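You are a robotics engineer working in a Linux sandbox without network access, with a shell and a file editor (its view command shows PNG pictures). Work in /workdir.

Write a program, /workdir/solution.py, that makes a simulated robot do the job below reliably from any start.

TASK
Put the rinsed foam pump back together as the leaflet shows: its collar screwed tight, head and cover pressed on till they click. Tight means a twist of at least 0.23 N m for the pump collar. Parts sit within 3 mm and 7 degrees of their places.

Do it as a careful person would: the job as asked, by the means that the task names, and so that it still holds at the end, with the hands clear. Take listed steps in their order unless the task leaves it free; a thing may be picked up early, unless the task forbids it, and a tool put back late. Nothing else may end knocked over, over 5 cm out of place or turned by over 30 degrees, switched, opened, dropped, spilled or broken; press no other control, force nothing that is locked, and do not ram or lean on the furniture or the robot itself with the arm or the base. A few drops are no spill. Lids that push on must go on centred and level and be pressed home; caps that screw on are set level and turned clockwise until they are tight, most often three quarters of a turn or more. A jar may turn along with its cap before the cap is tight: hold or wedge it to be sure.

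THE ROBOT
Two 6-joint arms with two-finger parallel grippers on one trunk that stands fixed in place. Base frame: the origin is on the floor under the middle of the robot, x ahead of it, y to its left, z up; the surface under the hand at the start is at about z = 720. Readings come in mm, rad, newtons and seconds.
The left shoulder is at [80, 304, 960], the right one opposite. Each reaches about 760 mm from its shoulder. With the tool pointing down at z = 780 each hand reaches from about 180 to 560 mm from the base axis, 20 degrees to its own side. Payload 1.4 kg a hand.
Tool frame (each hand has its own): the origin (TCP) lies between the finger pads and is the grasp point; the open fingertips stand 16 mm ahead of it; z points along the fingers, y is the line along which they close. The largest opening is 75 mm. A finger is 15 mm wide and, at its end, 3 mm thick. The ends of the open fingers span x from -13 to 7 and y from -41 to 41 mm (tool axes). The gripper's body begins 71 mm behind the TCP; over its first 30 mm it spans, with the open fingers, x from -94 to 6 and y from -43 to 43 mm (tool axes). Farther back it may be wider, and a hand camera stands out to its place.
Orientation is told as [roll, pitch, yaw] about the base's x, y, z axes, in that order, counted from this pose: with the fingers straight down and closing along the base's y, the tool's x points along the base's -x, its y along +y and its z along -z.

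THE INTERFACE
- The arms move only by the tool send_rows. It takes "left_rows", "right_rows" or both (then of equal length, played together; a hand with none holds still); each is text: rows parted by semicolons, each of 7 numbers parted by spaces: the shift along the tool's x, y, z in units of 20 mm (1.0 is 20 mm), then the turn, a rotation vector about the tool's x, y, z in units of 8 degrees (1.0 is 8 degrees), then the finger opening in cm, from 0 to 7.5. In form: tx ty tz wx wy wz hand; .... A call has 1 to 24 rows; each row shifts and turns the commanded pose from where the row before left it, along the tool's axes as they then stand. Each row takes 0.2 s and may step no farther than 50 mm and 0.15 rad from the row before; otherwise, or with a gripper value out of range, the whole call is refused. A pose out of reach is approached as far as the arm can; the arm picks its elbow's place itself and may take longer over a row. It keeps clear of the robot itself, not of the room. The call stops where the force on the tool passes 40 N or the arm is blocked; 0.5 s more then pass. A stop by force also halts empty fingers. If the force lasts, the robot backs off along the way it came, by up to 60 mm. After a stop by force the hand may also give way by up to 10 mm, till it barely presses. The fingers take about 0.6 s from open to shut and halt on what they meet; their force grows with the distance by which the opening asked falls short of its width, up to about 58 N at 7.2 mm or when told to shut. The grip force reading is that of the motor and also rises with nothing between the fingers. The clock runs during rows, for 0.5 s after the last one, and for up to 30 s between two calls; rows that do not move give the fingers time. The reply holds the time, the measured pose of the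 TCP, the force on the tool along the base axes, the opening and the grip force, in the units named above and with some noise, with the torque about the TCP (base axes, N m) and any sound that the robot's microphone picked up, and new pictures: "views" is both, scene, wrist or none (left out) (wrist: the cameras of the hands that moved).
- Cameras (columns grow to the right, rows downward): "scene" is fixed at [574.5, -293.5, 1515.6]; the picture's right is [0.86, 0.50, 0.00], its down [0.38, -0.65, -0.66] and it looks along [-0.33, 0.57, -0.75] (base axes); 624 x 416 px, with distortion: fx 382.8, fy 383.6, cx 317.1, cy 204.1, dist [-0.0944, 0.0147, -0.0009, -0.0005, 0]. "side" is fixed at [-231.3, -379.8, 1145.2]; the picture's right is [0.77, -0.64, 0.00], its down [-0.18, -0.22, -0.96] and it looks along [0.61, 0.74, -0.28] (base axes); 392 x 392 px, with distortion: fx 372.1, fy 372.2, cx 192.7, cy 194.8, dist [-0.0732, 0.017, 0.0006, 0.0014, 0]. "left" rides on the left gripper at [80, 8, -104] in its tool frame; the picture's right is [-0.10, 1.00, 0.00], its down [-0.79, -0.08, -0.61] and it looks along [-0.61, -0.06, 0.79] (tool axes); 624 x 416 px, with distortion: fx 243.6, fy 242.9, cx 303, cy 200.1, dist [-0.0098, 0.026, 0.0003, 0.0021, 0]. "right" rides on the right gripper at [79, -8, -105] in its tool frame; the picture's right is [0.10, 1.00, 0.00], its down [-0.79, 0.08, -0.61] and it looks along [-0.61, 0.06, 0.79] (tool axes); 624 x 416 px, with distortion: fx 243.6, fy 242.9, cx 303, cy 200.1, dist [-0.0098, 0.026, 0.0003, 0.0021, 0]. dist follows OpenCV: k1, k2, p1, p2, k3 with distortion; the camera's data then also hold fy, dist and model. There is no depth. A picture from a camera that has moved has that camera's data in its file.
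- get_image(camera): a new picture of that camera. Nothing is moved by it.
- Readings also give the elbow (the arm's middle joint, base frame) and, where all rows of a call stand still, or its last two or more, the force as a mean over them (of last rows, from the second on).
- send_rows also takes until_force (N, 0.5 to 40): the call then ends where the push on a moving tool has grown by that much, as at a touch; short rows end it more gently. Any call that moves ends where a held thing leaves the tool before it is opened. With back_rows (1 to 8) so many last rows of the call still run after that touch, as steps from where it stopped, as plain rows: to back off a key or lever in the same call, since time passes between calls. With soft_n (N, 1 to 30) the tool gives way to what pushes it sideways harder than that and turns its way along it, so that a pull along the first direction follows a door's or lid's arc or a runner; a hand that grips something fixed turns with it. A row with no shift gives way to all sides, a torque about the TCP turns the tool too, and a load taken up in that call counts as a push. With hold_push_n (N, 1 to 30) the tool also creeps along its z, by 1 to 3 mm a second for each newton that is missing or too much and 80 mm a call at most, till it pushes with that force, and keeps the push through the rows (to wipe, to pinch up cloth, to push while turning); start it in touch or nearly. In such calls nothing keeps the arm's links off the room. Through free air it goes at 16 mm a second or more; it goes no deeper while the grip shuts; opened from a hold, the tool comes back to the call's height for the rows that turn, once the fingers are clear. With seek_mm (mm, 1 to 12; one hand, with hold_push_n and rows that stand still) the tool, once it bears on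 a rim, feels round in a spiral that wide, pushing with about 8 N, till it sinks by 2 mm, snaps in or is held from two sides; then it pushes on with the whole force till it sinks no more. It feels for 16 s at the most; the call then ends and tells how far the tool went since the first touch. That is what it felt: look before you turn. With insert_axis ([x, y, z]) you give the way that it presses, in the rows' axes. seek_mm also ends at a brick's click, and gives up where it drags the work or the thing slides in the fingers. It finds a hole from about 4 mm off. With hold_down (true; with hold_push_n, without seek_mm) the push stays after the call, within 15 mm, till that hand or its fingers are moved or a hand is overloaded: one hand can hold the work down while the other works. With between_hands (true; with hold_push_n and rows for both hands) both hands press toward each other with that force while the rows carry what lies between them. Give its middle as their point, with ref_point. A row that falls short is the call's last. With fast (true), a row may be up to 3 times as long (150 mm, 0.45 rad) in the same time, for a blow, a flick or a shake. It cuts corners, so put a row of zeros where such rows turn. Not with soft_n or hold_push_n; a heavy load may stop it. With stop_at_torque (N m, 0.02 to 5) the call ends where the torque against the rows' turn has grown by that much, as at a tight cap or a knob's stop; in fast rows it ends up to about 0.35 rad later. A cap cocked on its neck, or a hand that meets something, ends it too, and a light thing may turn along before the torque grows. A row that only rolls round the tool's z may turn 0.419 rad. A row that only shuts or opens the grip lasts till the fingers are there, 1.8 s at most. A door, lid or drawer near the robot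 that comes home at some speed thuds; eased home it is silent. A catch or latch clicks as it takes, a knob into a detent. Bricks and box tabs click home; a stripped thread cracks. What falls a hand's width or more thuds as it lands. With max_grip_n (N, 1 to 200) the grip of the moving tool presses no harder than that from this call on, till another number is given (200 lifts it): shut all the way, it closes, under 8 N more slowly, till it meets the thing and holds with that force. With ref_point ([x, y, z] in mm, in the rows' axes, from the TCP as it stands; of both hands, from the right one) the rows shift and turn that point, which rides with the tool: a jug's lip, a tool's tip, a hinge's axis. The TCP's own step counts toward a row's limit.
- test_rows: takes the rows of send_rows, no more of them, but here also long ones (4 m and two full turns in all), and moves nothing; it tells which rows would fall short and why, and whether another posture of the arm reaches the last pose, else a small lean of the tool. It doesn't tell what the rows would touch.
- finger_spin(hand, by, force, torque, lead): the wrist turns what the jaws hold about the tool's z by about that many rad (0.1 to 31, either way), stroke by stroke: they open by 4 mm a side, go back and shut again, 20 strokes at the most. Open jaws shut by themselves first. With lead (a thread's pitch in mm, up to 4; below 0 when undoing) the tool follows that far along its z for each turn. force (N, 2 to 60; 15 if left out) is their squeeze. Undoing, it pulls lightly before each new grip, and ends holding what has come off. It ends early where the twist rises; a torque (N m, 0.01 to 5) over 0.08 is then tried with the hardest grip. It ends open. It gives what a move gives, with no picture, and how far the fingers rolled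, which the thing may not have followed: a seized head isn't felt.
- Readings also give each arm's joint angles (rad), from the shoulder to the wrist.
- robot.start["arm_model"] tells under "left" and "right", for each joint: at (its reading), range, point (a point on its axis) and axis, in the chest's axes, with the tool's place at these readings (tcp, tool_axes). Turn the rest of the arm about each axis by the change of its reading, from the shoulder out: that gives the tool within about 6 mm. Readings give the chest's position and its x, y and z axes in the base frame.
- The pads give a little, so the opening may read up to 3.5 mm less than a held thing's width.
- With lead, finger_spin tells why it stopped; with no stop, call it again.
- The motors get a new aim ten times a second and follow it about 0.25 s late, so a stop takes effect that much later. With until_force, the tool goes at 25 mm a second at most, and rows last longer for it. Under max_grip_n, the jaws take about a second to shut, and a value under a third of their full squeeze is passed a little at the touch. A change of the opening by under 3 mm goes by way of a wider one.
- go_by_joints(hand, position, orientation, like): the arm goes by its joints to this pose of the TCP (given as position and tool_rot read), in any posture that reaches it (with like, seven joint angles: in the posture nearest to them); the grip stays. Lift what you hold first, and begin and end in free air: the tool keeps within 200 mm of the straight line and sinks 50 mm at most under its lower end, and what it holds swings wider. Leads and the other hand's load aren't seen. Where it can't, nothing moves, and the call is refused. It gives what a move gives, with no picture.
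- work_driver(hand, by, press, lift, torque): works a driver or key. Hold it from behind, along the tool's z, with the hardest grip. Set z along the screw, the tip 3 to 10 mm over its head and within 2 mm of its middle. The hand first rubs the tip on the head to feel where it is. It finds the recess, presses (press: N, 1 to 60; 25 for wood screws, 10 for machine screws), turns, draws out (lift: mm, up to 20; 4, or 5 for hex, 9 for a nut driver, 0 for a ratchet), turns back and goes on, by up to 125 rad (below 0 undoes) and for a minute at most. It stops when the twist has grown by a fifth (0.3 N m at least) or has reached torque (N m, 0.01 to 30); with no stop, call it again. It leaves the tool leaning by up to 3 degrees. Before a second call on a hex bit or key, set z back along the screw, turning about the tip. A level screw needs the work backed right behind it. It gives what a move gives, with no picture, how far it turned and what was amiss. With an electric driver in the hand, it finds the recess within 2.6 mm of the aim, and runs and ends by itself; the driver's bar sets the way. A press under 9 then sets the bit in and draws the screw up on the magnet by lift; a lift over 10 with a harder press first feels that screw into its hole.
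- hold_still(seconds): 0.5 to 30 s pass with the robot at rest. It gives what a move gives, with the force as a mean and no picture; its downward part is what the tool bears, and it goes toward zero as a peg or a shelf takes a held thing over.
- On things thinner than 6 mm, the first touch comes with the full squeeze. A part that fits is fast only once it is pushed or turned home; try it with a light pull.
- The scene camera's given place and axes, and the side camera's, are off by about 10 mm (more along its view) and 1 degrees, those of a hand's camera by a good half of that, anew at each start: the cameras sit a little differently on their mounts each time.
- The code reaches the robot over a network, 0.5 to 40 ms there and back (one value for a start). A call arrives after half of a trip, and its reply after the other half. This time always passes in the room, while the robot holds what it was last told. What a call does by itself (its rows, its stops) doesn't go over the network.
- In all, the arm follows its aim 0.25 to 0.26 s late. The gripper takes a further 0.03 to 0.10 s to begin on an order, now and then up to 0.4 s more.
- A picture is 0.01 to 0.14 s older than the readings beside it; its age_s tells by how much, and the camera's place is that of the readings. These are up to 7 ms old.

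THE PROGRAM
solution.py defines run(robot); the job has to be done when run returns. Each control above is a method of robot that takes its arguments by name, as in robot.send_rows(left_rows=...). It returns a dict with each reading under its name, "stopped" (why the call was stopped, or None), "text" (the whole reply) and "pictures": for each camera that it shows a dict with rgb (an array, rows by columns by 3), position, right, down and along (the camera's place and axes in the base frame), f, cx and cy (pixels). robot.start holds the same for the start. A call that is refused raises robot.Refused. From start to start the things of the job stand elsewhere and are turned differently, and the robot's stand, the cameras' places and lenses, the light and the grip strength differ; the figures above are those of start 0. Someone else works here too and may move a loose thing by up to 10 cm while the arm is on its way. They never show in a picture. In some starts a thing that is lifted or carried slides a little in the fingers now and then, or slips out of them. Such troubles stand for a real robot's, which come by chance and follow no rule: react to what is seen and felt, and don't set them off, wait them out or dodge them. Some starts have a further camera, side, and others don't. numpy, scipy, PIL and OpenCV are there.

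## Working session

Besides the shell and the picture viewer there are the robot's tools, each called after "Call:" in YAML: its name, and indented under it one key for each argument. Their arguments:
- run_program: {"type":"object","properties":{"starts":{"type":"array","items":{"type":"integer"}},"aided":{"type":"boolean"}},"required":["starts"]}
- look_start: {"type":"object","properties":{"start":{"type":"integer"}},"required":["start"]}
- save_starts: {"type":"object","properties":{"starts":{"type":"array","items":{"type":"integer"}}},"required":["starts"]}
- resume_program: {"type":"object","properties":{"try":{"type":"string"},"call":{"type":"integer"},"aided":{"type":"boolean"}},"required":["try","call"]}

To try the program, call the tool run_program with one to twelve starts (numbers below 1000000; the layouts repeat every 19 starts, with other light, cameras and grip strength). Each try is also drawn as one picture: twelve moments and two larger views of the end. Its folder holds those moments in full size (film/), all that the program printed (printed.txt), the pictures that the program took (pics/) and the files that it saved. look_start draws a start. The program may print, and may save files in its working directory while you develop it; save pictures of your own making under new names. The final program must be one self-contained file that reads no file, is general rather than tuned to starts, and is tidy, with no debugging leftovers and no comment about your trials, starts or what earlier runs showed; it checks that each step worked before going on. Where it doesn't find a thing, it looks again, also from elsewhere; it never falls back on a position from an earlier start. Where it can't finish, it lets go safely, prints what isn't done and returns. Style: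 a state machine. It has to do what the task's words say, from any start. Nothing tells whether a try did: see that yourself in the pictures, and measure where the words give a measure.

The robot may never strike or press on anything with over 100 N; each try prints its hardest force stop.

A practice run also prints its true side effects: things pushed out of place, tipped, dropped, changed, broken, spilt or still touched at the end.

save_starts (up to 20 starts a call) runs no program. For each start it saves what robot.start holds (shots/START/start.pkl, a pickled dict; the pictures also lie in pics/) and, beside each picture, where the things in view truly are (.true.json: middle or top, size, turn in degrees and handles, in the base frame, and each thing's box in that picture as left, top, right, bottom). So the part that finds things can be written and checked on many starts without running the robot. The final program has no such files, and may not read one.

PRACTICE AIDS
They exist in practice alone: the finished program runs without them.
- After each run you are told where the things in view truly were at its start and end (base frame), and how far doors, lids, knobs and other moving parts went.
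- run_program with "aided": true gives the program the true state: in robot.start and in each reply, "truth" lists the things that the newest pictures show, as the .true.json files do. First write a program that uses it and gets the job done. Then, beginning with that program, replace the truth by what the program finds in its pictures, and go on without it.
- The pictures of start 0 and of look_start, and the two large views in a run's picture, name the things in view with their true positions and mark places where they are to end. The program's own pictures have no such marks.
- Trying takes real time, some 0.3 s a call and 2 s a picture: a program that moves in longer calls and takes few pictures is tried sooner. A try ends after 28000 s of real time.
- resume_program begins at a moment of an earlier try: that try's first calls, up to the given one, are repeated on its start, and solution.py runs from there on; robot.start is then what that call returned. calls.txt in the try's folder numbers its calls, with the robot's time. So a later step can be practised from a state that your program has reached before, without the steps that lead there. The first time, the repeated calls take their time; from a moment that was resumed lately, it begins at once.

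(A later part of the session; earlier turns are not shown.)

```bash
cd /workdir/dev; sed -n 1,400p src/7_job.py
```

```text
# ---------------------------------------------------------------- the job

# Survey poses: x, y, z, heading, lean and roll.
SURVEY = {
    "right": [(280, 20, 940, 0.2, 0, 0), (330, 30, 950, 0.9, 0.15, 0.3), (380, 130, 990, 1.1, 0.8, 0),
              (350, -50, 940, 1.9, 0, 0), (420, -50, 940, 0.4, 0.2, 0), (300, -120, 950, 0.7, 0.3, -0.3),
              (260, -100, 940, 0.1, -0.2, 0)],
    "left": [(290, 340, 950, 0, 0, 0), (400, 330, 930, 0.3, 0.1, 0), (420, 200, 930, -0.3, 0.15, 0),
             (330, 200, 930, 0.9, 0, 0), (240, 300, 930, -0.1, -0.25, 0.3), (350, 200, 930, -1.7, 0, 0),
             (400, 130, 980, -0.5, 0.6, 0), (340, 40, 950, -0.9, 0.2, -0.3), (260, 120, 930, -0.2, -0.2, 0)]}


@dataclass
class Gate:
    """A height of a part's foot at which it can catch on a rim.

    It would with what lies tip mm over its foot, unless that is centred to within so many mm. The
    part is measured against the rim while its foot is still lead mm higher.
    """
    level: float
    within: float = 0.45
    tip: float = 0.0
    lead: float = 5.0


@dataclass
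class Joint:
    """How a part goes onto the pump. Heights are those of its foot over the table."""
    receiver: Kind
    hover: float
    gates: tuple
    snaps: bool = False


JOINTS = {BARREL: Joint(BOTTLE, 140, (Gate(36, 0.8, tip=82),)),
          SPRING: Joint(BARREL, 146, (Gate(126, 2.0),)),
          PIN: Joint(BARREL, 146, (Gate(98, 0.8, lead=33),)),
          PISTON: Joint(BARREL, 146, (Gate(126),)),
          COLLAR: Joint(PISTON, 172, (Gate(127.2, tip=20.5, lead=24),)),
          MESH: Joint(PISTON, 166, (Gate(147.7),)),
          HEAD: Joint(MESH, 176, (Gate(158),), snaps=True),
          COVER: Joint(COLLAR, 184, (Gate(166.4, 1.5), Gate(130)), snaps=True)}
ON_THREAD, THREAD = 112.0, 9.5
TIGHT, PRESS = 0.45, 13.0
MOST_SETBACKS = 40


class Job:
    """The state machine: each state is a method that returns the next one."""

    def __init__(self, robot):
        self.link = Link(robot)
        self.room = Room(np.array(robot.start["chest position"], float))
        self.arms = [Arm(self.link, self.room, name) for name in ("left", "right")]
        self.arms[0].other, self.arms[1].other = self.arms[::-1]
        self.views = [View(robot.start["pictures"][arm.name], arm) for arm in self.arms]
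        self.pump, self.on_bottle, self.last_seen = [], [BOTTLE], {}
        self.surveyed = self.unchecked = self.run_down = self.twisted = self.tight = False
        self.hand, self.goal, self.nozzle, self.hold = self.arms[0], None, None, None
        self.setbacks, self.jams, self.presses, self.height_error = 0, 0, 0, 0.0

    def run(self):
        state = self.survey
        while state:
            try:
                state = state()
            except Setback as setback:
                print(f"setback: {setback}")
                self.setbacks += 1
                state = self.recover if self.setbacks < MOST_SETBACKS else self.give_up

    @property
    def kind(self):
        """The part whose turn it is."""
        return next((kind for kind in SEAT if kind not in self.pump), None)

    @property
    def carrier(self):
        return next((arm for arm in self.arms if arm.load), None)

    @property
    def spot(self):
        """Where the pump stands, or last stood."""
        return (self.room.parts[BOTTLE].middle if BOTTLE in self.room.parts else self.last_seen[BOTTLE])[:2]

    def level(self, kind):
        """How high a part's foot should be over the table for now."""
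        return ON_THREAD if kind is COLLAR and not self.run_down else SEAT[kind]

    def put_pump(self, xy):
        for kind in self.pump:
            self.room.parts[kind] = standing(kind, xy, self.level(kind))

    def over_pump(self, body):
        return bool(self.pump) and norm(body.middle[:2] - self.spot) < 30 and body.middle[2] > TABLE + 60

    def choose(self):
        """Decides on the next step of the leaflet."""
        self.room.clutter = 0.0
        if self.carrier and len(self.carrier.load) > 1:
            return self.lower_pump
        if self.pump and BOTTLE not in self.room.parts:
            return self.find_pump
        if self.carrier:
            return self.put_down if self.goal else self.insert if self.jams < 2 else self.set_aside
        if self.unchecked:
            return self.check
        if COLLAR in self.pump and not self.tight:
            return self.check_collar if self.run_down else self.screw
        kind = self.kind
        if kind is None:
            return self.finish
        body = self.room.parts.get(kind) or self.hunt(kind)
        if kind is BOTTLE and body.upright and self.stands_well(body):
            return self.start_pump
        if not body.upright or self.hemmed_in(body):
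            seen, _ = self.study(body)
            if seen is None:
                self.lose(kind, "is not where it seemed to be")
            self.room.parts[kind] = seen
        return self.fetch

    # ------------------------------------------------------------ finding things

    def survey(self):
        """Looks over the table, calibrates the arms by what they saw, and maps the room."""
        views = self.views[:2]
        for arm in self.arms:
            arm.grip(0)
        for arm in self.arms[::-1]:
            arm.other.park()
            for *place, heading, lean, roll in SURVEY[arm.name]:
                arm.travel(np.array(place) + 8 * self.setbacks * UP, facing(heading + 0.1 * self.setbacks, lean, roll))
                views += self.link.look(arm)
        bearings = agreeing([bearing(view, body) for view in views for body in coloured_parts(view)], 45)
        if len({kind for _, kind, _, _ in bearings} | {PIN}) < 3 or all(b[1] is not PIN for b in bearings):
            raise Setback("too few parts were seen")
        room = self.room
        room.parts = {kind: as_laid_out(kind, xy) for kind, xy in adjust(self.arms, bearings).items()}
        for view in views:
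            view.place(np.zeros(3))
        room.blocks.update(holder=find_holder(views, room.parts[PIN]), leaflet=find_leaflet(views), wall=find_wall(views),
                           housings=find_housings(views, min(body.middle[1] for body in room.parts.values())))
        for kind in (BOTTLE, BARREL, COLLAR, PISTON, MESH, HEAD, COVER, SPRING):
            if kind not in room.parts and (body := search(views, room, kind, WORK_AREA)):
                room.parts[kind] = body
        self.views, self.surveyed = views, True
        return self.choose

    def look_at(self, target, kinds, earlier=(), rises=(0.7, 1.0), distances=(190, 240)):
        """A picture of a place where some parts may be, from another side than the earlier ones."""
        if kinds == (BOTTLE,):
            rises, distances = (0.95, 1.2), (300, 350)
        options = []
        for arm in (arm for arm in self.arms if not arm.load):
            merits, tcps, rots, sights = viewpoints(arm, target, rises, distances, kinds)
            for view in earlier:
                if view.shows(target) and norm(target - view.eye) < distances[-1] + 90:
                    merits = merits - 3 * np.maximum(sights @ unit(target - view.eye) - 0.5, 0)
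            if len(merits):
                best = merits.argmax()
                options.append((merits[best] - 0.3 * (arm is not self.hand), arm, tcps[best], rots[best]))
        if not options:
            return []
        _, arm, tcp, rot = max(options, key=lambda option: option[0])
        self.make_way(arm)
        arm.grip(75)
        arm.travel(tcp, rot)
        view, = self.link.look(arm)
        align(view, self.room.blocks["holder"], target)
        return [view]

    def make_way(self, arm):
        self.hand = arm
        arm.other.park()

    def study(self, body):
        """Looks at a part closely from two sides and finds it anew in those pictures."""
        views = []
        for _ in range(2):
            views += self.look_at(np.r_[body.middle[:2], max(body.middle[2], TABLE + 12)], (body.kind,), views)
        seen = search(views, self.room, body.kind, around(body.middle, 40 + body.kind.height / 2), body.middle)
        trace("study", views, body, seen)
        return seen, views

    def hunt(self, kind):
        """Looks for a part where it is likeliest and has been looked for least, till it is found."""
        (x0, y0), (x1, y1) = WORK_AREA
        places = grid(np.arange(x0 + 10, x1, 20), np.arange(y0 + 10, y1, 20), [TABLE + 14])
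        places = places[self.room.distance(places, ("table",)) > 3]
        near = self.last_seen.get(kind)
        hope = np.ones(len(places)) if near is None else 0.03 + np.exp(-(norm(places[:, :2] - near[:2]) / 110) ** 2)
        views, counted = [], self.views if near is None else []
        self.room.clutter = max([kind.height if kind.stands else 2 * kind.radius]
                                + [SEAT[part] + part.height for part in self.pump if kind is BOTTLE])
        for _ in range(16):
            for view in counted:
                seen = view.shows(places) & (norm(places - view.eye) < 380) & self.room.in_sight(view.eye, places)
                hope[seen] *= 0.3
            target = places[((cdist(places, places) < 50) @ hope * hope).argmax()]
            counted = self.look_at(target, (kind,), views)
            views += counted
            hope[norm(places - target) < 30] *= 0.5
            body = search(views, self.room, kind, around(target, 170)) if counted else None
            trace("hunt", views, kind, target, body)
            if body:
                body, counted = self.study(body)
                views += counted
                if body:
                    self.room.parts[kind], self.room.clutter = body, 0.0
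                    return body
        self.setbacks += MOST_SETBACKS // 4
        self.unchecked, self.room.missed = kind is not BOTTLE, []
        raise Setback(f"the {kind.name} is nowhere to be seen")

    def lose(self, kind, why):
        self.last_seen[kind], self.nozzle = self.room.parts.pop(kind).middle, None
        self.room.missed.append((kind, self.last_seen[kind]))
        raise Setback(f"the {kind.name} {why}")

    def find_pump(self):
        """Looks for the pump. If it has fallen over, only what the collar holds is still on it."""
        for kind in self.pump:
            self.room.parts.pop(kind, None)
        bottle = self.hunt(BOTTLE)
        if bottle.upright:
            self.put_pump(bottle.middle)
            return self.choose
        self.on_bottle, self.pump, self.unchecked = self.pump if self.run_down else [BOTTLE], [], False
        return self.set_aside if self.carrier else self.choose

    def outside(self):
        """The parts of the pump that can be seen from outside."""
        hidden = [SPRING, PIN] + [BARREL] * (COLLAR in self.pump) + [PISTON, MESH] * (HEAD in self.pump)
        return [self.room.parts[kind] for kind in self.pump if kind not in hidden]

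    def sight_pump(self, view):
        """Finds the pump anew in a picture of the hand that is over it."""
        pump = self.outside()
        (moved,), (merit,) = likeliest([sightings(view, pump, pump, 18)], [(1,)], [(8, 8, 2)])
        trace("seen", view, pump[-1].moved(moved), pump[-1], merit)
        if merit < 0.6:
            self.lose(BOTTLE, "is not where it was")
        self.put_pump(self.spot + moved[:2])

    def compare(self, arm, extra, spread, reach):
        """The pump's outside and one more body, measured by both cameras, at the places that this arm reckons with.

        The pump may be reach mm off, and the other body by about spread (in x, y, z and rad). Unless
        the arm holds that body, it is taken to sit on the pump.
        """
        views = own, side = self.link.look(arm, arm.other)
        side.place(arm.other.offset)
        side.mask()
        pump, tied = [body for body in self.outside() if body.kind is not extra.kind], not arm.load
        sighted = [sightings(view, group, pump + [extra], reach + 5) for view in views for group in (pump, [extra])]
        (moved, slid, off), merits = likeliest(
            sighted, [(1, 0, 0), (tied, 1, 0), (1, 0, -1), (tied, 1, -1)],
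            [(reach / 2, reach / 2, 3), np.maximum(spread[:3], 1.5), [reach / 2] * 3])
        trace("merits", merits, moved, slid, off)
        if merits[0] + merits[2] < 0.5:
            self.lose(BOTTLE, "is not where it was")
        lift = moved[2] * UP
        for view, shift in ((own, -lift), (side, side.shift + off - lift)):
            view.place(shift)
            view.mask()
        bodies = [replace(body, middle=body.middle + moved - lift) for body in pump]
        bodies += [replace(extra, middle=extra.middle + tied * moved + slid - lift)]
        bodies = fit(views, bodies, [(1, 1, 0.5, 0.003)] * len(pump) + [spread], views, (3, 2, 1.5, 1.5))
        bodies = {body.kind: body.moved(-own.shift) for body in bodies}
        trace("compare", own, side, bodies)
        arm.other.offset = side.shift - own.shift
        self.put_pump(np.mean([bodies[body.kind].middle[:2] for body in pump], 0))
        self.height_error = own.shift[2]
        return bodies

    def inspect(self, kind):
        """A part of the pump as it is seen to sit, and how far that is over its seat."""
        mouth = np.r_[self.spot, TABLE + SEAT[kind] + kind.height / 2]
        if not self.hand.faces(mouth):
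            self.look_at(mouth, SEAT)
        arm = self.hand
        if not arm.other.faces(mouth) or arm.other.gap < 70:
            tcp, rot = arm.pose()
            _, watch = plan_watch(arm, mouth, np.zeros(1), tcp[None, None], rot[None])
            arm.other.grip(75)
            arm.other.travel(*watch)
        seen = self.compare(arm, standing(kind, self.spot, self.level(kind)), (1, 1, 3, 0.03), 12)[kind]
        seen.middle = seen.middle + self.height_error * UP
        trace("check", seen)
        return seen, seen.at(0)[2] - TABLE - SEAT[kind]

    def peer(self, kind):
        """The spring or the pin as it is seen to sit in the barrel from above, or None."""
        views = self.look_at(np.r_[self.spot, TABLE + 126], SEAT, rises=(1.45,), distances=(160, 190))
        if not views:
            raise Setback("there is no way to look into the barrel")
        self.sight_pump(views[0])
        body = standing(kind, self.spot, SEAT[kind])
        off = find_in_bore(views[0], refine(views, replace(self.room.parts[BARREL], floor=TABLE + 118)), kind)
        trace("peer", views[0], body, off)
        return None if off is None else replace(body, middle=body.middle + off)

    # ------------------------------------------------------------ fetching a part

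    def hemmed_in(self, body):
        """Whether something taller stands right beside a part on the table."""
        return self.room.distance(body.at(body.kind.height + 25), (*SEAT, "table")) < 20

    def stands_well(self, bottle):
        xy = bottle.middle[:2]
        return (spot_merit(self.room, BOTTLE, xy[None])[0] > min(next(free_spots(self.room, BOTTLE, 1))[0] - 0.8, 0.5)
                and len(stroke_range(self.arms[0], xy)) > 35)

    def start_pump(self):
        self.pump = list(self.on_bottle)
        self.put_pump(self.spot)
        return self.choose

    def fetch(self):
        """Picks the next part in a grip that leads to its seat or, failing that, to a better place."""
        kind = self.kind
        body, merit, grip, seat, rise = self.room.parts[kind], -np.inf, None, None, 60
        if kind is not BOTTLE:
            seat, rise = standing(kind, self.spot, SEAT[kind]), JOINTS[kind].hover - SEAT[kind]
            merit, grip, _ = best_grip(self.arms, body, [kind.pinch], [(0, seat)], rise, self.nozzle)
        self.goal = None
        if merit < 1.5:
            pinches = kind.pinches[kind is BOTTLE and self.run_down:]
            _, other, self.goal = best_grip(self.arms, body, pinches, waysides(self.arms, body, seat, rise), 60, self.nozzle)
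            grip = other or grip
        if grip is None:
            self.lose(kind, "cannot be gripped where it seems to be")
        trace("grip", grip, self.goal)
        self.pick(grip)
        return self.choose

    def sight_part(self, grip, reach):
        """The part that a hand is about to take, found anew, or placed by the cage that hides it."""
        view, = self.link.look(grip.arm)
        kind = grip.body.kind
        body = replace(grip.body, middle=self.room.parts[kind].middle)
        align(view, self.room.blocks["holder"], body.middle)
        if self.room.in_sight(view.eye, body.at(grip.pinch), SEAT):
            body = locate(view, body, reach)
            trace("pick", view, body, self.room.parts[kind])
            if body.score < (0.38 if kind.pale else 0.25):
                self.lose(kind, "is not where it was")
            self.room.parts[kind] = body
        if kind is HEAD and body.upright and self.nozzle is None:
            self.nozzle = find_nozzle(view, body)
            trace("nozzle", self.nozzle)
            if abs(self.nozzle @ grip.rot[:, 1]) > 0.5:
                raise Setback("the head's nozzle would be between the fingers")
        return body.moved(-view.shift)

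    def pick(self, grip):
        arm, kind, planned = grip.arm, grip.body.kind, grip.body.middle
        self.make_way(arm)
        arm.grip(grip.opening)
        first, *stops = grip.approach()
        arm.travel(grip.tcp + grip.rot @ first, grip.rot)
        for stop in (*stops, np.zeros(3)):
            seen = self.sight_part(grip, 16 if stop.any() else 7)
            if norm(seen.middle - planned) > 14:
                raise Setback(f"the {kind.name} has moved")
            grip = grip.on(seen)
            tcp = grip.tcp + grip.rot @ stop
            if not arm.line(tcp, grip.rot, step=8, until_force=12):
                arm.barred.append(arm.solve(grip.tcp, grip.rot))
                raise Setback(f"a finger met something at the {kind.name}")
            arm.settle(tcp, grip.rot, 0.7)
        out = np.zeros(3) if self.over_pump(seen) else way_out(self.room, self.room.parts[kind])
        arm.grip(0, kind.squeeze)
        trace("gap", arm.gap, grip.width)
        if not (max(grip.width - 4.5, 1) < arm.gap < grip.width + (10 if kind is HEAD else 5)):
            arm.grip(grip.opening)
            self.lose(kind, "is not between the fingers")
        del self.room.parts[kind]
        arm.take([seen])
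        arm.load, self.nozzle, self.jams = [centred(arm.load[0], grip.pinch)], None, 0
        if out.any():
            arm.line(arm.pose()[0] + out, grip.rot, step=6)
        self.lift(arm, 50)

    def lift(self, arm, least=0):
        """Raises what a hand holds off the table or out of the pump."""
        (tcp, rot), body = arm.pose(), arm.held()[0]
        wanted = JOINTS[body.kind].hover if body.kind in JOINTS and self.over_pump(body) else 45
        rise = max(least, TABLE + wanted - body.balls()[:, 2].min())
        if rise > 3:
            arm.line(tcp + rise * UP, rot, step=12)

    @staticmethod
    def lower(arm, tcp, rot, push, beyond):
        """Goes straight down to tcp and up to beyond mm farther, till it pushes with push newtons.

        The push is judged both by the force reading and by how far the soft arm falls short. Gives
        how far over tcp it ended.
        """
```

```bash
cd /workdir/dev; sed -n 401,800p src/7_job.py
```

```text
        rest, short = arm.read("ft_force")[2], 0.0
        while (over := (arm.pose()[0] - tcp)[2]) > 0.7 - beyond and arm.read("ft_force")[2] - rest + 1.2 * short < 2 * push:
            goal = max(over - np.clip(over - 7, 3, 9), -beyond)
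            arm.line(tcp + goal * UP, rot, step=5)
            short = max(short + (arm.pose()[0] - tcp)[2] - goal - 0.3, 0)
            trace("steer", np.r_[0, 0, tcp[2] - arm.pose()[0][2]] + [short, 0, 0], 0, arm.read("ft_force")[2] - rest)
        if short > 2:
            arm.nudge(short * UP)
        return over

    @staticmethod
    def release(arm, back=45):
        """Opens the fingers and draws them clear."""
        arm.load = []
        arm.grip(arm.gap + (7 if arm.gap < 14 else 14))
        tcp, rot = arm.pose()
        ways = np.array([unit(UP - rot[:, 2]), UP])
        away = ways[np.minimum(arm.clearance(arm.solve(tcp + back * ways, np.array([rot, rot])), without=SEAT), 8).argmax()]
        arm.line(tcp + 14 * away, rot, step=5)
        arm.line(tcp + back * away, rot)

    def set_aside(self):
        """Chooses a place on the table for the held part."""
        arm = self.carrier
        kind = arm.load[0].kind
        goals = [body for _, xy in free_spots(self.room, kind, 3) for body in (*other_ways(kind, xy), standing(kind, xy))
                 if kind.stands or not body.upright]
        self.goal = max(goals, key=lambda goal: placings(arm, arm.load[0], arm.gap, goal, 60)[0].max() + 3 * goal.upright)
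        return self.put_down

    def put_down(self):
        """Sets the held part on the table."""
        arm, goal = self.carrier, self.goal
        merits, tcps, rots = placings(arm, arm.load[0], arm.gap, goal, 60)
        if merits.max() == -np.inf:
            self.setbacks += 1
            return self.set_aside if self.setbacks < MOST_SETBACKS else self.give_up
        tcp, rot = tcps[merits.argmax()], rots[merits.argmax()]
        self.make_way(arm)
        arm.travel(tcp + 50 * UP, rot)
        arm.line(tcp + 16 * UP, rot, step=10)
        self.lower(arm, tcp, rot, 3, 14)
        self.room.parts[goal.kind] = replace(goal, middle=np.r_[arm.held()[0].middle[:2], goal.middle[2]])
        self.release(arm)
        view, = self.link.look(arm)
        seen = locate(view, self.room.parts[goal.kind], 12)
        trace("seen", view, seen, goal)
        if seen.score < (0.38 if goal.kind.pale else 0.25):
            self.lose(goal.kind, "did not stay as it was put")
        self.room.parts[goal.kind] = seen
        return self.start_pump if goal.kind is BOTTLE and goal.upright else self.choose

    # ------------------------------------------------------------ putting it together

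    def aim(self, arm, reach):
        """Measures the held part against the pump. Gives the point of the table under the receiving
        mouth, and the tool axes that hold the part upright."""
        kind = arm.load[0].kind
        bodies = self.compare(arm, arm.held()[0], (2.5, 2.5, 2.5, 0.04), reach)
        held, receiver = bodies[kind], bodies[JOINTS[kind].receiver]
        trace("aim", held, receiver, bodies)
        if held.score < 0.25:
            raise Setback(f"the {kind.name} is not seen in the fingers")
        arm.take([held])
        top = receiver.kind.height
        return receiver.at(top) - (SEAT[receiver.kind] + top) * UP, swing_onto(held.axis, UP) @ arm.pose()[1]

    @staticmethod
    def carry(arm, origin, rot, level):
        """Brings the held part's foot to level over origin."""
        tcp = origin + level * UP - rot @ arm.load[0].at(0)
        if not arm.line(tcp, rot, step=8, until_force=12):
            raise Setback(f"the {arm.load[0].kind.name} met something")
        arm.settle(tcp, rot, 1.5)

    @staticmethod
    def steer(arm, origin, gate, floor):
        """Edges the held part down to floor, passing the gate only when centred. False where it catches."""
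        tries = stalls = 0
        while stalls < 4:
            miss = origin + (gate.level + gate.tip) * UP - arm.held()[0].at(gate.tip)
            if miss[2] > gate.level - floor:
                return True
            sink = 1.8
            if miss[2] < -0.2 and norm(miss[:2]) > gate.within and tries < 8:
                sink, tries = np.clip(-miss[2] - 1.2, -0.5, sink), tries + (miss[2] > -2.5)
            before = arm.pose()[0][2]
            arm.nudge(np.r_[0.8 * miss[:2], -sink])
            stalls = stalls + 1 if sink > 1.5 and before - arm.pose()[0][2] < 0.7 else max(stalls - 1, 0)
            trace("steer", miss, sink, arm.read("ft_force")[2])
            if arm.read("ft_force")[2] > 9:
                break
        return False

    def seat(self, arm, origin, rot, foot):
        """Takes the held part from its last gate down to foot. False where it jams well above that."""
        kind = arm.load[0].kind
        if foot > self.level(kind) + 3:
            self.carry(arm, origin, rot, foot + 4)
            self.steer(arm, origin, Gate(foot + 1), foot + 1)
            return True
        tcp, snaps = origin + self.level(kind) * UP - rot @ arm.load[0].at(0), JOINTS[kind].snaps
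        self.link.snaps = self.presses = 0
        return self.lower(arm, tcp, rot, *((PRESS, 16) if snaps else (5, 2))) < (13 if snaps else 7)

    def insert(self):
        """Centres the held part on the pump and lowers it in."""
        arm = self.hand = self.carrier
        kind, joint, seat = self.kind, JOINTS[self.kind], self.level(self.kind)
        mouth = np.r_[self.spot, TABLE + SEAT[joint.receiver] + joint.receiver.height]
        (last, rot), watch = plan_insertion(arm, standing(kind, self.spot, seat), joint.hover - seat, mouth)
        foot = (last + rot @ arm.load[0].at(0))[2] - TABLE
        if not self.over_pump(arm.held()[0]):
            arm.other.park()
        arm.travel(last + (joint.hover - foot) * UP, rot)
        arm.other.grip(75)
        arm.other.travel(*watch)
        origin, rot = self.aim(arm, 13)
        if angle_between(arm.held()[0].axis, UP) > 0.08 or kind is BARREL:
            self.carry(arm, origin, rot, joint.hover - 8)
            origin, rot = self.aim(arm, 6)
        for gate in joint.gates:
            for attempt in range(6):
                self.carry(arm, origin, rot, gate.level + gate.lead)
                origin, rot = self.aim(arm, 4)
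                if gate.lead > 8:
                    self.carry(arm, origin, rot, max(gate.level, foot) + 6)
                probe = 0.7 * about(2, 2.4 * attempt)[:, 0] * (attempt > 1)
                if (self.steer(arm, origin + probe, gate, max(gate.level - 2.5, foot))
                        and (gate is not joint.gates[-1] or self.seat(arm, origin, rot, foot))):
                    break
                trace("caught")
            else:
                raise Setback(f"the {kind.name} does not go in")
        self.room.parts[kind], self.unchecked = standing(kind, self.spot, seat), True
        arm.error[11] += 0.7 * self.height_error
        self.release(arm)
        return self.check

    def check(self):
        """Sees whether the part just let go sits as it should."""
        kind, joint = self.kind, JOINTS[self.kind]
        self.room.parts[kind] = placed = standing(kind, self.spot, self.level(kind))
        if kind in (SPRING, PIN):
            seen, high = self.peer(kind), 0.0
            askew = seen and norm(seen.middle - placed.middle) > 4.5
        else:
            seen, high = self.inspect(kind)
            seen = seen if seen.score > 0.25 else None
            askew = seen and angle_between(seen.axis, UP) > 0.09
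        if seen and joint.snaps and (high > 2 or not self.link.snaps) and self.presses < 3:
            return self.press
        self.unchecked = False
        if not seen:
            self.lose(kind, "is not on the pump")
        if askew or high > 2 + self.level(kind) - SEAT[kind]:
            sunk = kind.radius_at(0, 5) < joint.receiver.width_at(joint.receiver.height) / 2
            self.room.parts[kind] = replace(seen, floor=TABLE + sunk * (SEAT[joint.receiver] + joint.receiver.height))
            raise Setback(f"the {kind.name} is not seated")
        self.pump.append(kind)
        self.put_pump(self.spot)
        for arm in self.arms:
            arm.barred = []
        return self.choose

    def press(self):
        """Pushes the head or the cover home with the shut fingertips."""
        arm, kind = self.arms[0], self.kind
        self.presses += 1
        self.make_way(arm)
        rot = facing(np.median(stroke_range(arm, self.spot)))
        top = TABLE + SEAT[kind] + kind.height + FINGERTIP
        arm.grip(75)
        arm.travel(np.r_[self.spot, top + 25], rot)
        self.sight_pump(*self.link.look(arm))
        arm.grip(0, 20)
        arm.line(np.r_[self.spot, top + 16], rot, step=5)
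        self.lower(arm, np.r_[self.spot, top], rot, PRESS + 2 * self.presses, 18)
        arm.line(np.r_[self.spot, top + 25], rot, step=10)
        arm.grip(75)
        return self.check

    # ------------------------------------------------------------ the collar

    def grip_collar(self, arm, yaw, squeeze, lean=0.0):
        tcp, rot = collar_poses(self.spot, yaw, 0, lean)
        arm.grip(72)
        arm.travel(tcp - 40 * rot[:, 2], rot)
        self.sight_pump(*self.link.look(arm))
        tcp, rot = collar_poses(self.spot, yaw, 0, lean)
        if not arm.line(tcp, rot, step=8, until_force=12):
            raise Setback("a finger met the pump")
        arm.settle(tcp, rot)
        self.pinch_round(arm, COLLAR, squeeze)

    @staticmethod
    def pinch_round(arm, kind, squeeze):
        arm.grip(0, squeeze)
        trace("gap", arm.gap, 2 * kind.radius)
        if not -7.5 < arm.gap - 2 * kind.radius < 4:
            raise Setback(f"the {kind.name} is not between the fingers")

    def spin(self, angle, push):
        """Turns the collar, clockwise for an angle over 0, stroke by stroke with the pump pressed on the table."""
        arm = self.arms[0]
        self.make_way(arm)
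        left = abs(angle)
        while left > 0:
            yaws = stroke_range(arm, self.spot)[::int(np.sign(angle))][:6 + int(left / 0.07)]
            if len(yaws) < 6:
                raise Setback("there is no room to turn the collar")
            self.grip_collar(arm, yaws[0], COLLAR.squeeze)
            for part in np.array_split(yaws[2::2], max(1, len(yaws) // 14)):
                tcp = arm.pose()[0]
                tcps = np.linspace(tcp, np.r_[self.spot, tcp[2]], len(part) + 1)[1:]
                arm.play(*forward(arm.base, arm.solve(tcps, facing(part)))[:2], hold_push_n=push)
                trace("spun", arm.pose()[0] - np.r_[self.spot, TABLE], arm.read("ft_force"), arm.read("ft_torque")[2])
            self.put_pump(arm.pose()[0])
            self.release(arm, 40)
            left -= abs(yaws[0] - yaws[-1])

    def screw(self):
        """Runs the collar down its thread while the bottle stands on the table."""
        self.spin(THREAD + 1.5, 8)
        self.run_down = True
        self.put_pump(self.spot)
        return self.check_collar

    def check_collar(self):
        """Sees whether the collar has come all the way down, before and after it is twisted tight."""
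        if self.inspect(COLLAR)[1] > 1.3:
            return self.unscrew
        self.tight = self.twisted
        return self.choose if self.tight else self.lift_pump

    def unscrew(self):
        """Turns a collar that has gone on askew off its thread, to be set on afresh."""
        self.spin(-THREAD, 2)
        self.run_down = self.twisted = False
        self.put_pump(self.spot)
        self.pump.remove(COLLAR)
        raise Setback("the collar went on askew")

    def lift_pump(self):
        """Lifts the pump by its collar, to where the other hand has room to hold the bottle."""
        arm = self.arms[0]
        self.make_way(arm)
        _, self.hold = _, hold = plan_hold(arm, self.spot)
        if hold is None:
            raise Setback("there is no room to hold the bottle")
        self.grip_collar(arm, hold.first_yaw, 58, hold.lean)
        self.last_seen[BOTTLE] = self.room.parts[BOTTLE].middle
        arm.take([self.room.parts.pop(kind) for kind in self.pump[::-1]])
        hold.down = tcp, rot = arm.pose()
        arm.line(tcp + hold.lift * UP, rot, step=12)
        arm.travel(*collar_poses(hold.xy, hold.yaw, hold.lift, hold.lean))
        return self.hold_bottle

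    def hold_bottle(self):
        arm, hold = self.carrier, self.hold
        holder, pump = arm.other, [body for body in arm.held() if body.kind in (COLLAR, BOTTLE)]
        holder.grip(75)
        holder.travel(pump[-1].at(HOLD_HEIGHT) - HOLD_APPROACH * hold.rot[:, 2], hold.rot)
        view, = self.link.look(holder)
        (moved,), (merit,) = likeliest([sightings(view, pump, pump, 18)], [(1,)], [(6, 6, 6)])
        trace("hold", view, pump[-1].moved(moved), pump[-1], merit)
        if merit < 0.3:
            raise Setback("the bottle is not seen under the hand")
        tcp = pump[-1].at(HOLD_HEIGHT) + moved - 4 * hold.rot[:, 2]
        if not holder.line(tcp, hold.rot, step=8, until_force=12):
            raise Setback("a finger met the bottle")
        holder.settle(tcp, hold.rot)
        self.pinch_round(holder, BOTTLE, 50)
        return self.tighten

    def tighten(self):
        """Twists the collar against the held bottle till both hands feel that it is tight."""
        arm = self.carrier
        holder = arm.other
        (tcp, rot), (origin, axes) = arm.pose(), holder.pose()
        start = (tcp - origin) @ axes
        for _ in range(12):
            rest, turned = arm.read("ft_torque")[2] - holder.read("ft_torque")[2], 0.0
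            while turned < HOLD_TURN and not self.twisted:
                arm.twist(-0.03)
                turned += 0.03
                twist = (arm.read("ft_torque")[2] - holder.read("ft_torque")[2] - rest) / 2
                trace("twist", twist, arm, holder)
                self.twisted = twist > TIGHT
            if self.twisted:
                arm.twist(0.1)
                return self.lower_pump
            arm.grip(62)
            for _ in range(4):
                arm.twist(turned / 4)
            origin, axes = holder.pose()
            arm.settle(origin + axes @ start, rot)
            trace("regrip", origin + axes @ start - tcp, arm.pose()[0] - tcp)
            self.pinch_round(arm, COLLAR, 58)
        raise Setback("the collar does not get tight")

    def lower_pump(self):
        """Lets go of the bottle and stands the pump back on the table."""
        arm = self.hand = self.carrier
        holder, (down, _) = arm.other, self.hold.down
        arm.grip(0, 58)
        holder.grip(75)
        tcp, rot = holder.pose()
        if norm((tcp - arm.held()[-1].middle)[:2]) < HOLD_APPROACH - 10:
            holder.line(tcp - HOLD_APPROACH * rot[:, 2], rot, step=10)
        holder.park()
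        rot = swing_onto(arm.held()[-1].axis, UP) @ arm.pose()[1]
        arm.travel(down + 45 * UP, rot)
        arm.line(down + 16 * UP, rot, step=10)
        self.lower(arm, down, rot, 3, 14)
        self.put_pump(arm.held()[0].middle)
        self.release(arm)
        return self.choose

    # ------------------------------------------------------------ the end, and mishaps

    def recover(self):
        """Notes what has been dropped and draws the hands clear of whatever they were at."""
        arm = self.carrier
        if arm and len(arm.load) > 1 and arm.holds():
            return self.lower_pump
        fallen = arm.held()[-1] if arm and not arm.holds() else None
        if fallen:
            self.last_seen[fallen.kind], arm.load = fallen.middle, []
            self.unchecked = fallen.kind is self.kind and self.over_pump(fallen)
        for arm in self.arms:
            tcp, rot = arm.pose()
            free = arm.clearance(np.array([arm.joints(), arm.solve(tcp - 45 * rot[:, 2], rot)]))
            if arm.load:
                self.jams += 1
                self.lift(arm)
            elif (arm is self.hand and tcp[2] < TABLE + 190 or free[0] < 15) and free[1] > min(free[0], 0):
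                arm.grip(arm.gap + 14)
                arm.line(tcp - 45 * rot[:, 2], rot, step=8)
        return self.choose if self.surveyed else self.survey

    def finish(self):
        for arm in self.arms:
            arm.park()
        print("The pump is assembled.")

    def give_up(self):
        """Sets down what is held, if that can be done, and says what is left."""
        try:
            if self.carrier and self.carrier.holds():
                (self.lower_pump if len(self.carrier.load) > 1 else self.set_aside())()
            for arm in self.arms:
                arm.park()
        except Setback as setback:
            print(f"setback: {setback}")
        left = [f"the {kind.name} is not fitted" for kind in SEAT if kind not in self.pump]
        print("Not done:", "; ".join(left + ["the collar is not tight"] * (not self.tight)) or "the hands are not parked")


def centred(body, height):
    """A part in tool axes once the fingers have closed on it: it lies in their middle plane."""
    pinch = body.at(height) * [1, 0, 1]
    axis = unit(body.axis * [1, 0, 1])
    return Body(body.kind, pinch - axis * (height - body.kind.height / 2), axis)


def find_nozzle(view, head):
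    ways = about(2, circle(36))[:, :, 0]
    dark = sum(sample(view.channel(HEAD.tint, 0.7), view.project(head.at(h) + 18 * ways)) for h in (24, 27))
    return ways[np.argmax(dark + np.roll(dark, 1) + np.roll(dark, -1))]


def find_in_bore(view, barrel, kind):
    """How far off the barrel's axis the spring or the pin is seen in its blue bore, or None."""
    places = grid(span(12, 0.5), span(12, 0.5), [0])
    points = barrel.at(SEAT[SPRING] + SPRING.height - SEAT[BARREL]) + places
    keep = (norm(places) < 12) & view.shows(points) & ~view.covered(points, barrel)
    red, _, blue = (sample(plane, view.project(points[keep])) for plane in cv2.split(view.rgb))
    warmth = red / (blue + 0.02)
    found = warmth > (2.6 if kind is PIN else 1.55) * np.median(np.r_[warmth, 0.46])
    trace("bore", found.sum() / 4, keep.sum() / 4)
    if found.sum() < 40:
        return None
    off = places[keep][found].mean(0)
    spoke = norm(places[keep] - off)
    hollow = red[(spoke > 3) & (spoke < 5)].mean() > 1.1 * red[spoke < 2].mean()
    return off if kind is PIN or hollow or norm(off) > 4.5 else None


def trace(*what):
    pass


def run(robot):
    Job(robot).run()
```

```bash
cd /workdir/dev; cp -r src src_v6; cat devrun.py; cat drops.py; cat dumps.py; cat ed.py; cat lg.sh; cat final.py; cat both.sh
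```

```text
"""Development wrapper: logs, overlays, truth."""
import os; os.environ['OMP_NUM_THREADS']=os.environ['OPENBLAS_NUM_THREADS']='1'
import re,time,pickle,traceback,resource,cv2,numpy as np; cv2.setNumThreads(1)
import pump; from pump import *
np.set_printoptions(suppress=True,linewidth=200,precision=1)
STD=re.compile(r'^(time_s|left_|right_|chest|stops so far|left joints|right joints|head pan)')
G={'n':0,'pics':0,'T':{},'job':None,'k':0,'args':None}
class Log:
    def __init__(s,robot): s.robot=robot; s.start=robot.start; s.Refused=robot.Refused
    def send_rows(s,**kw):
        r=s.robot.send_rows(**kw); G['n']+=1; G['pics']+=len(r.get('pictures') or {})
        if r.get('pictures') and 'truth' in r: G['T']={t['name'].split()[-1]:t for t in r['truth']}
        for l in r['text'].split('\n'):
            if l.strip() and not STD.match(l) and '.png' not in l and l!='taken': print('   [%d] %s'%(G['n'],l[:200]), *([a.joints().round(2).tolist() for a in G['job'].arms] if 'reach' in l else []))
        return r
def overlay(view,bodies,half=70,sc=4):
    im=(255*np.clip(view.rgb*0.55,0,1)**0.8).astype(np.uint8)[:,:,::-1].copy()
    b=bodies[-1]; c=view.project(b.middle if len(bodies)==1 or b.kind is not BARREL else (b.middle+bodies[0].at(118))/2); half=int(max(half,1.0*243*b.kind.height/norm(b.middle-view.eye))); half=min(half,150); sc=420/(2*half)
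    M=np.array([[sc,0,(half-c[0])*sc],[0,sc,(half-c[1])*sc]]); im=cv2.warpAffine(im,M,(420,420),flags=cv2.INTER_CUBIC)
    for b in bodies:
        p,_,o=view.edges_of(b,bodies); keep=view.shows(p)
        for u,oo in zip(view.project(p[keep]),o[keep]): cv2.circle(im,tuple(np.round((M@np.r_[u,1])*8).astype(int)),5,(0,0,255) if oo.any() else (0,255,0),-1,cv2.LINE_AA,3)
    return im
def save(tag,im):
    name='%03d_%s'%(G['k'],tag); cv2.imwrite('ov/%s.jpg'%name,im); return name
PB=lambda b:(b.kind.name,b.middle,b.axis,b.floor,b.score)
def dump(hand):
    os.makedirs('ov',exist_ok=True); G['k']+=1
    job=G['job']; r=dict(job.link.reply); r['pictures']={k:{**p,'rgb':cv2.imencode('.png',p['rgb'])[1]} for k,p in r['pictures'].items()}
    pickle.dump(dict(reply=r,arms=[(a.error,a.eye,a.eye_axes,[PB(b) for b in a.load]) for a in job.arms],blocks=job.room.blocks,parts=[PB(b) for b in job.room.parts.values()],pump=[k.name for k in job.pump],run_down=job.run_down,offsets=[a.offset for a in job.arms],T=G['T'],hand=hand,args=G['args'],call=G['n']),open('ov/%03d_.pkl'%G['k'],'wb'))
def tr(name):
    t=G['T'].get(name); return t and np.array(t['centre'])
def tinfo(b):
    t=G['T'].get(b.kind.name); return t and 'T%s %s'%(b.middle-t['centre'],t['tilt']) or ''
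def desc(b): return 'None' if b is None else '%s s%.2f tilt%.0f %s'%(b.middle,b.score,np.degrees(angle_between(b.axis,UP)),tinfo(b))
def trace(what,*a):
    job=G['job']
    if what!='steer' and G.get('steer'): print('    steer',' '.join(G.pop('steer')))
    if what in('pick','hold','seen'):
        view,seen,was=a[:3]; n=save(what+'_'+seen.kind.name,overlay(view,[seen])); pickle.dump((PB(seen),PB(was)),open('ov/%03d.was'%G['k'],'wb'))
        print('  %s %s d%s s%.2f tilt%.0f'%(n,view.arm.name[0],seen.middle-was.middle,a[3] if len(a)>3 else seen.score,np.degrees(angle_between(seen.axis,UP))),tinfo(seen))
    elif what=='peer':
        view,body,off=a; print('  %s PEER'%save('peer_'+body.kind.name,overlay(view,[body])),off,tinfo(body))
    elif what=='merits': G['merits']='m'+'/'.join('%.1f'%m for m in a[0])
    elif what=='compare':
        own,side,bodies=a; bs=[b.moved(own.shift) for b in bodies.values()]; G['bodies']=bodies
        G['last']=save('cmp_'+bs[-1].kind.name,np.hstack([overlay(own,bs),overlay(side,bs)]))+' '+G['merits']
    elif what=='aim':
        held,rec,bodies=a; kind=held.kind; t,b=tr(kind.name),tr(rec.kind.name) if tr(rec.kind.name) is not None else tr('bottle'); o=rec.at(rec.kind.height)-(SEAT[rec.kind]+rec.kind.height)*UP
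        print('  %s foot%.1f d%s tilt%.1f lift%.1f'%(G['last'],(held.at(0)-o)[2],(o-held.middle)[:2],np.degrees(angle_between(held.axis,UP)),job.height_error),' '.join('%s%.2f'%(k.name[:3],b.score) for k,b in bodies.items()),
              'T foot%.0f d%s tilt%s'%(t[2]-720-kind.height/2,(b-t)[:2],G['T'][kind.name]['tilt']) if t is not None and b is not None else '')
    elif what=='check':
        body,=a; t=G['T'].get(body.kind.name)
        print('  %s CHECK %.1f tilt%.1f'%(G['last'],body.at(0)[2]-720-SEAT[body.kind],np.degrees(angle_between(body.axis,UP))),' '.join('%s%.2f'%(k.name[:3],b.score) for k,b in G['bodies'].items()),t and 'T %.1f tilt%s'%(t['centre'][2]-720-body.kind.height/2-SEAT[body.kind],t['tilt']) or '')
    elif what=='study': print('  %03d study(%d)'%(G['k'],len(a[0])),desc(a[2]))
    elif what=='hunt': print('  %03d hunt %s at'%(G['k'],a[1].name),a[2][:2],desc(a[3]),'T',tr(a[1].name))
    elif what=='grip': g=a[0]; print('  grip %s pinch%d play%d aside%d lean%.2f m%.1f'%(g.arm.name[0],g.pinch,g.play,g.aside,angle_between(-g.rot[:,2],g.body.axis),g.merit),a[1] and 'goal %s %s'%(a[1].middle,a[1].axis) or '')
    elif what=='steer': G.setdefault('steer',[]).append('%.1f/%.1f/%.0f'%(norm(a[0][:2]),-a[0][2],a[2]))
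    elif what=='twist': G.setdefault('steer',[]).append('%.2f(%.2f,%.2f,%.0f)'%(a[0],a[1].read('ft_torque')[2],a[2].read('ft_torque')[2],np.degrees(a[1].read('tool_rot')[2])))
    else: print(' ',what,*[np.round(x,2) if isinstance(x,(float,np.ndarray)) else x for x in a])
pump.trace=trace
def run(robot,most=10,hook=None):
    import sys; out=sys.stdout; sys.stdout=open('log.txt','w',buffering=1)
    t0=time.time(); job=G['job']=Job(Log(robot))
    for name in 'survey find_pump fetch set_aside put_down insert check check_collar screw unscrew lift_pump hold_bottle tighten lower_pump press recover finish give_up'.split():
        if hasattr(job,name):
            def wrap(f,name=name):
                def g():
                    trace_flush(); print('%s %s call%d real%.0f sim%.0f'%(name.upper(),job.kind and job.kind.name,G['n'],time.time()-t0,job.link.reply['time_s']),flush=True)
                    return f()
                return g
            setattr(job,name,wrap(getattr(job,name)))
    look,compare=job.link.look,job.compare
    def look2(*arms):
        v=look(*arms)
        if job.surveyed: dump(arms[0].name)
        G['args']=None; return v
    def compare2(arm,extra,*a,**k): G['args']=(PB(extra),a,k); return compare(arm,extra,*a,**k)
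    job.link.look,job.compare=look2,compare2
    pump.MOST_SETBACKS=most
    if hook: hook(job)
    try: job.run()
    except Exception: print(traceback.format_exc())
    print('END calls %d pics %d real %.0f cpu %.0f setbacks %d MB %d'%(G['n'],G['pics'],time.time()-t0,time.process_time(),job.setbacks,resource.getrusage(0).ru_maxrss/1000))
    sys.stdout.close(); sys.stdout=out; L=open('log.txt').read().split('\n'); print('\n'.join([l[:90] for l in L if l.startswith(('setback','END','Not done','The pump','Traceback'))][-5:]))
def trace_flush():
    if G.get('steer'): print('    steer',' '.join(G.pop('steer')))
"""Dev only: lets held things fall, the way a slip does."""
import os,re,devrun; from devrun import *
def dropper(plan):
    def hook(job):
        m=re.search(r'start(\d+)',os.getcwd()); s=int(m[1]) if m else 0
        todo=list(plan.get(s,'').split()); rng=np.random.default_rng(s); rb=job.link.robot; send=rb.send_rows; print('DROPS',s,todo)
        def send_rows(**kw):
            arm=job.carrier; key=arm and arm.name+'_rows'
            name=arm and ('pump' if len(arm.load)>1 else arm.load[0].kind.name)
            if name in todo and key in kw and len(kw)==1:
                rows=kw[key].split(';')
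                if len(rows)>4 and (rng.random()<0.45 or G.get('skipped')):
                    todo.remove(name); G['skipped']=False; n=rng.integers(2,len(rows)+1); gap=arm.gap
                    send(**{key:';'.join(rows[:n])}); send(**{key:'0 0 0 0 0 0 %.2f'%min(7.5,gap/10+0.9)}); send(**{key:';'.join(['0 0 0 0 0 0 %.2f'%min(7.5,gap/10+0.9)]*3)})
                    r=send(**{key:'0 0 0 0 0 0 0'}); print('DROPPED',name,'row',n,'of',len(rows),'at',np.round(r[arm.name+'_position']),'gap',r[arm.name+'_finger_gap']); return r
                G['skipped']=len(rows)>4
            return send(**kw)
        rb.send_rows=send_rows
    return hook
import os,sys,glob,pickle; sys.path.insert(0,'/workdir/dev')
import pump; from pump import *; from mont import mont
np.set_printoptions(suppress=True,linewidth=200,precision=1)
K={k.name:k for k in SEAT}
def B(t): return Body(K[t[0]],*t[1:])
class Still:
    class Refused(Exception): pass
    def __init__(s,r): s.start=r
    def send_rows(s,**kw): return s.start
def load(run,k):
    f=glob.glob('/workdir/runs/%s/ov/%03d_*.pkl'%(run,k))[0] if isinstance(k,int) else k
    d=pickle.load(open(f,'rb')); r=d['reply']
    for p in r['pictures'].values(): p['rgb']=cv2.imdecode(p['rgb'],1)
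    job=Job.__new__(Job); job.link=Link(Still(r)); job.room=room=Room(np.array(r['chest position'],float)); room.blocks=d['blocks']; room.parts={K[t[0]]:B(t) for t in d['parts']}
    job.arms=[]
    for name,(e,eye,ax,ld) in zip(('left','right'),d['arms']):
        a=Arm.__new__(Arm); a.link,a.room,a.name=job.link,room,name; a.side=1 if name=='left' else -1; a.base=np.array(r['chest position'])+[60,300*a.side,0]
        a.parked=a.base+[200,20*a.side,40],facing(0.1*a.side); a.offset=d.get("offsets",np.zeros((2,3)))[int(name=="right")]; a.error,a.eye,a.eye_axes,a.load,a.barred,a.opening,a.held_gap=e,eye,ax,[B(t) for t in ld],[],0,0; job.arms.append(a)
    job.arms[0].other,job.arms[1].other=job.arms[::-1]; job.pump=[K[n] for n in d['pump']]; job.run_down=d.get('run_down',False); job.hand=job.arms[d['hand']=='right']
    d['name']=f.split('/')[-1][:-5]; job.height_error=0; job.last_seen={}; job.setbacks=0; job.nozzle=None; job.views=[]
    w=f[:-5]+'.was'
    if os.path.exists(w): d['seen'],d['was']=[B(t) for t in pickle.load(open(w,'rb'))]
    return job,d
def views(job,d):
    vs=[View(job.link.reply['pictures'][a.name],a) for a in (job.hand,job.hand.other) if a.name in job.link.reply['pictures']]
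    for v,s in zip(vs,d.get('shifts',())): v.place(s); v.mask()
    return vs
def upright_crop(v,body,lo,hi,half=36,sc=7):
    ex=unit(np.cross(body.axis,v.eye-body.middle)); xs=np.arange(-half,half,1/sc); hs=np.arange(hi,lo,-1/sc)
    u=v.project(body.at(0)+hs[:,None,None]*body.axis+xs[None,:,None]*ex).astype(np.float32)
    im=cv2.remap(v.rgb,u,None,cv2.INTER_CUBIC); im=(255*np.clip(im*0.6,0,1)**0.8).astype(np.uint8)[:,:,::-1].copy()
    for h in range(int(lo),int(hi)):
        if h%5==0: r=int((hi-h)*sc); cv2.line(im,(0,r),(10,r),(0,0,255)); h%10 or cv2.putText(im,str(h),(12,r+4),0,0.4,(0,0,255))
    for x in range(-half+half%5,half,5): c=int((x+half)*sc); cv2.line(im,(c,0),(c,12 if x%10==0 else 6),(0,0,255))
    return im
def sub(p,*pairs):
    p='/workdir/dev/src/'+p; s=open(p).read()
    for a,b in pairs:
        assert s.count(a)==1,(a,s.count(a)); s=s.replace(a,b)
    open(p,'w').write(s)
def between(p,a,b,new):
    p='/workdir/dev/src/'+p; s=open(p).read(); assert s.count(a)==1,(a,s.count(a)); i=s.index(a); j=s.index(b,i); open(p,'w').write(s[:i]+new+s[j:])
#!/bin/sh
# lg.sh RUN FROM_PATTERN [N]: the log from a pattern on, without steering
grep -v '^    steer' /workdir/runs/$1/log.txt | sed 's/ real[0-9]* sim[0-9]*//; s/; the commanded pose.*//; s/  */ /g' | grep -A${3:-40} -m1 "$2" | cut -c1-${4:-150}
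"""Writes the single-file program without the tracing."""
import re,ast,sys
s=open('/workdir/dev/pump.py').read()
s=s.replace('def trace(*what):\n    pass\n\n\n','')
s=re.sub(r'^ *trace\(.*\)\n','',s,flags=re.M)
assert not re.search(r'\btrace\(',s); ast.parse(s)
open(sys.argv[1] if len(sys.argv)>1 else '/workdir/solution.py','w').write(s); print(len(s.splitlines()),'lines')
#!/bin/sh
cd /workdir/dev; sh build.sh; export OMP_NUM_THREADS=1 OPENBLAS_NUM_THREADS=1
python3 $1 0 1 2 3 4 5 6 7 8 9 > /tmp/a.txt 2>&1 &  python3 $1 10 11 12 13 14 15 16 17 18 > /tmp/b.txt 2>&1; wait; cat /tmp/a.txt /tmp/b.txt
```

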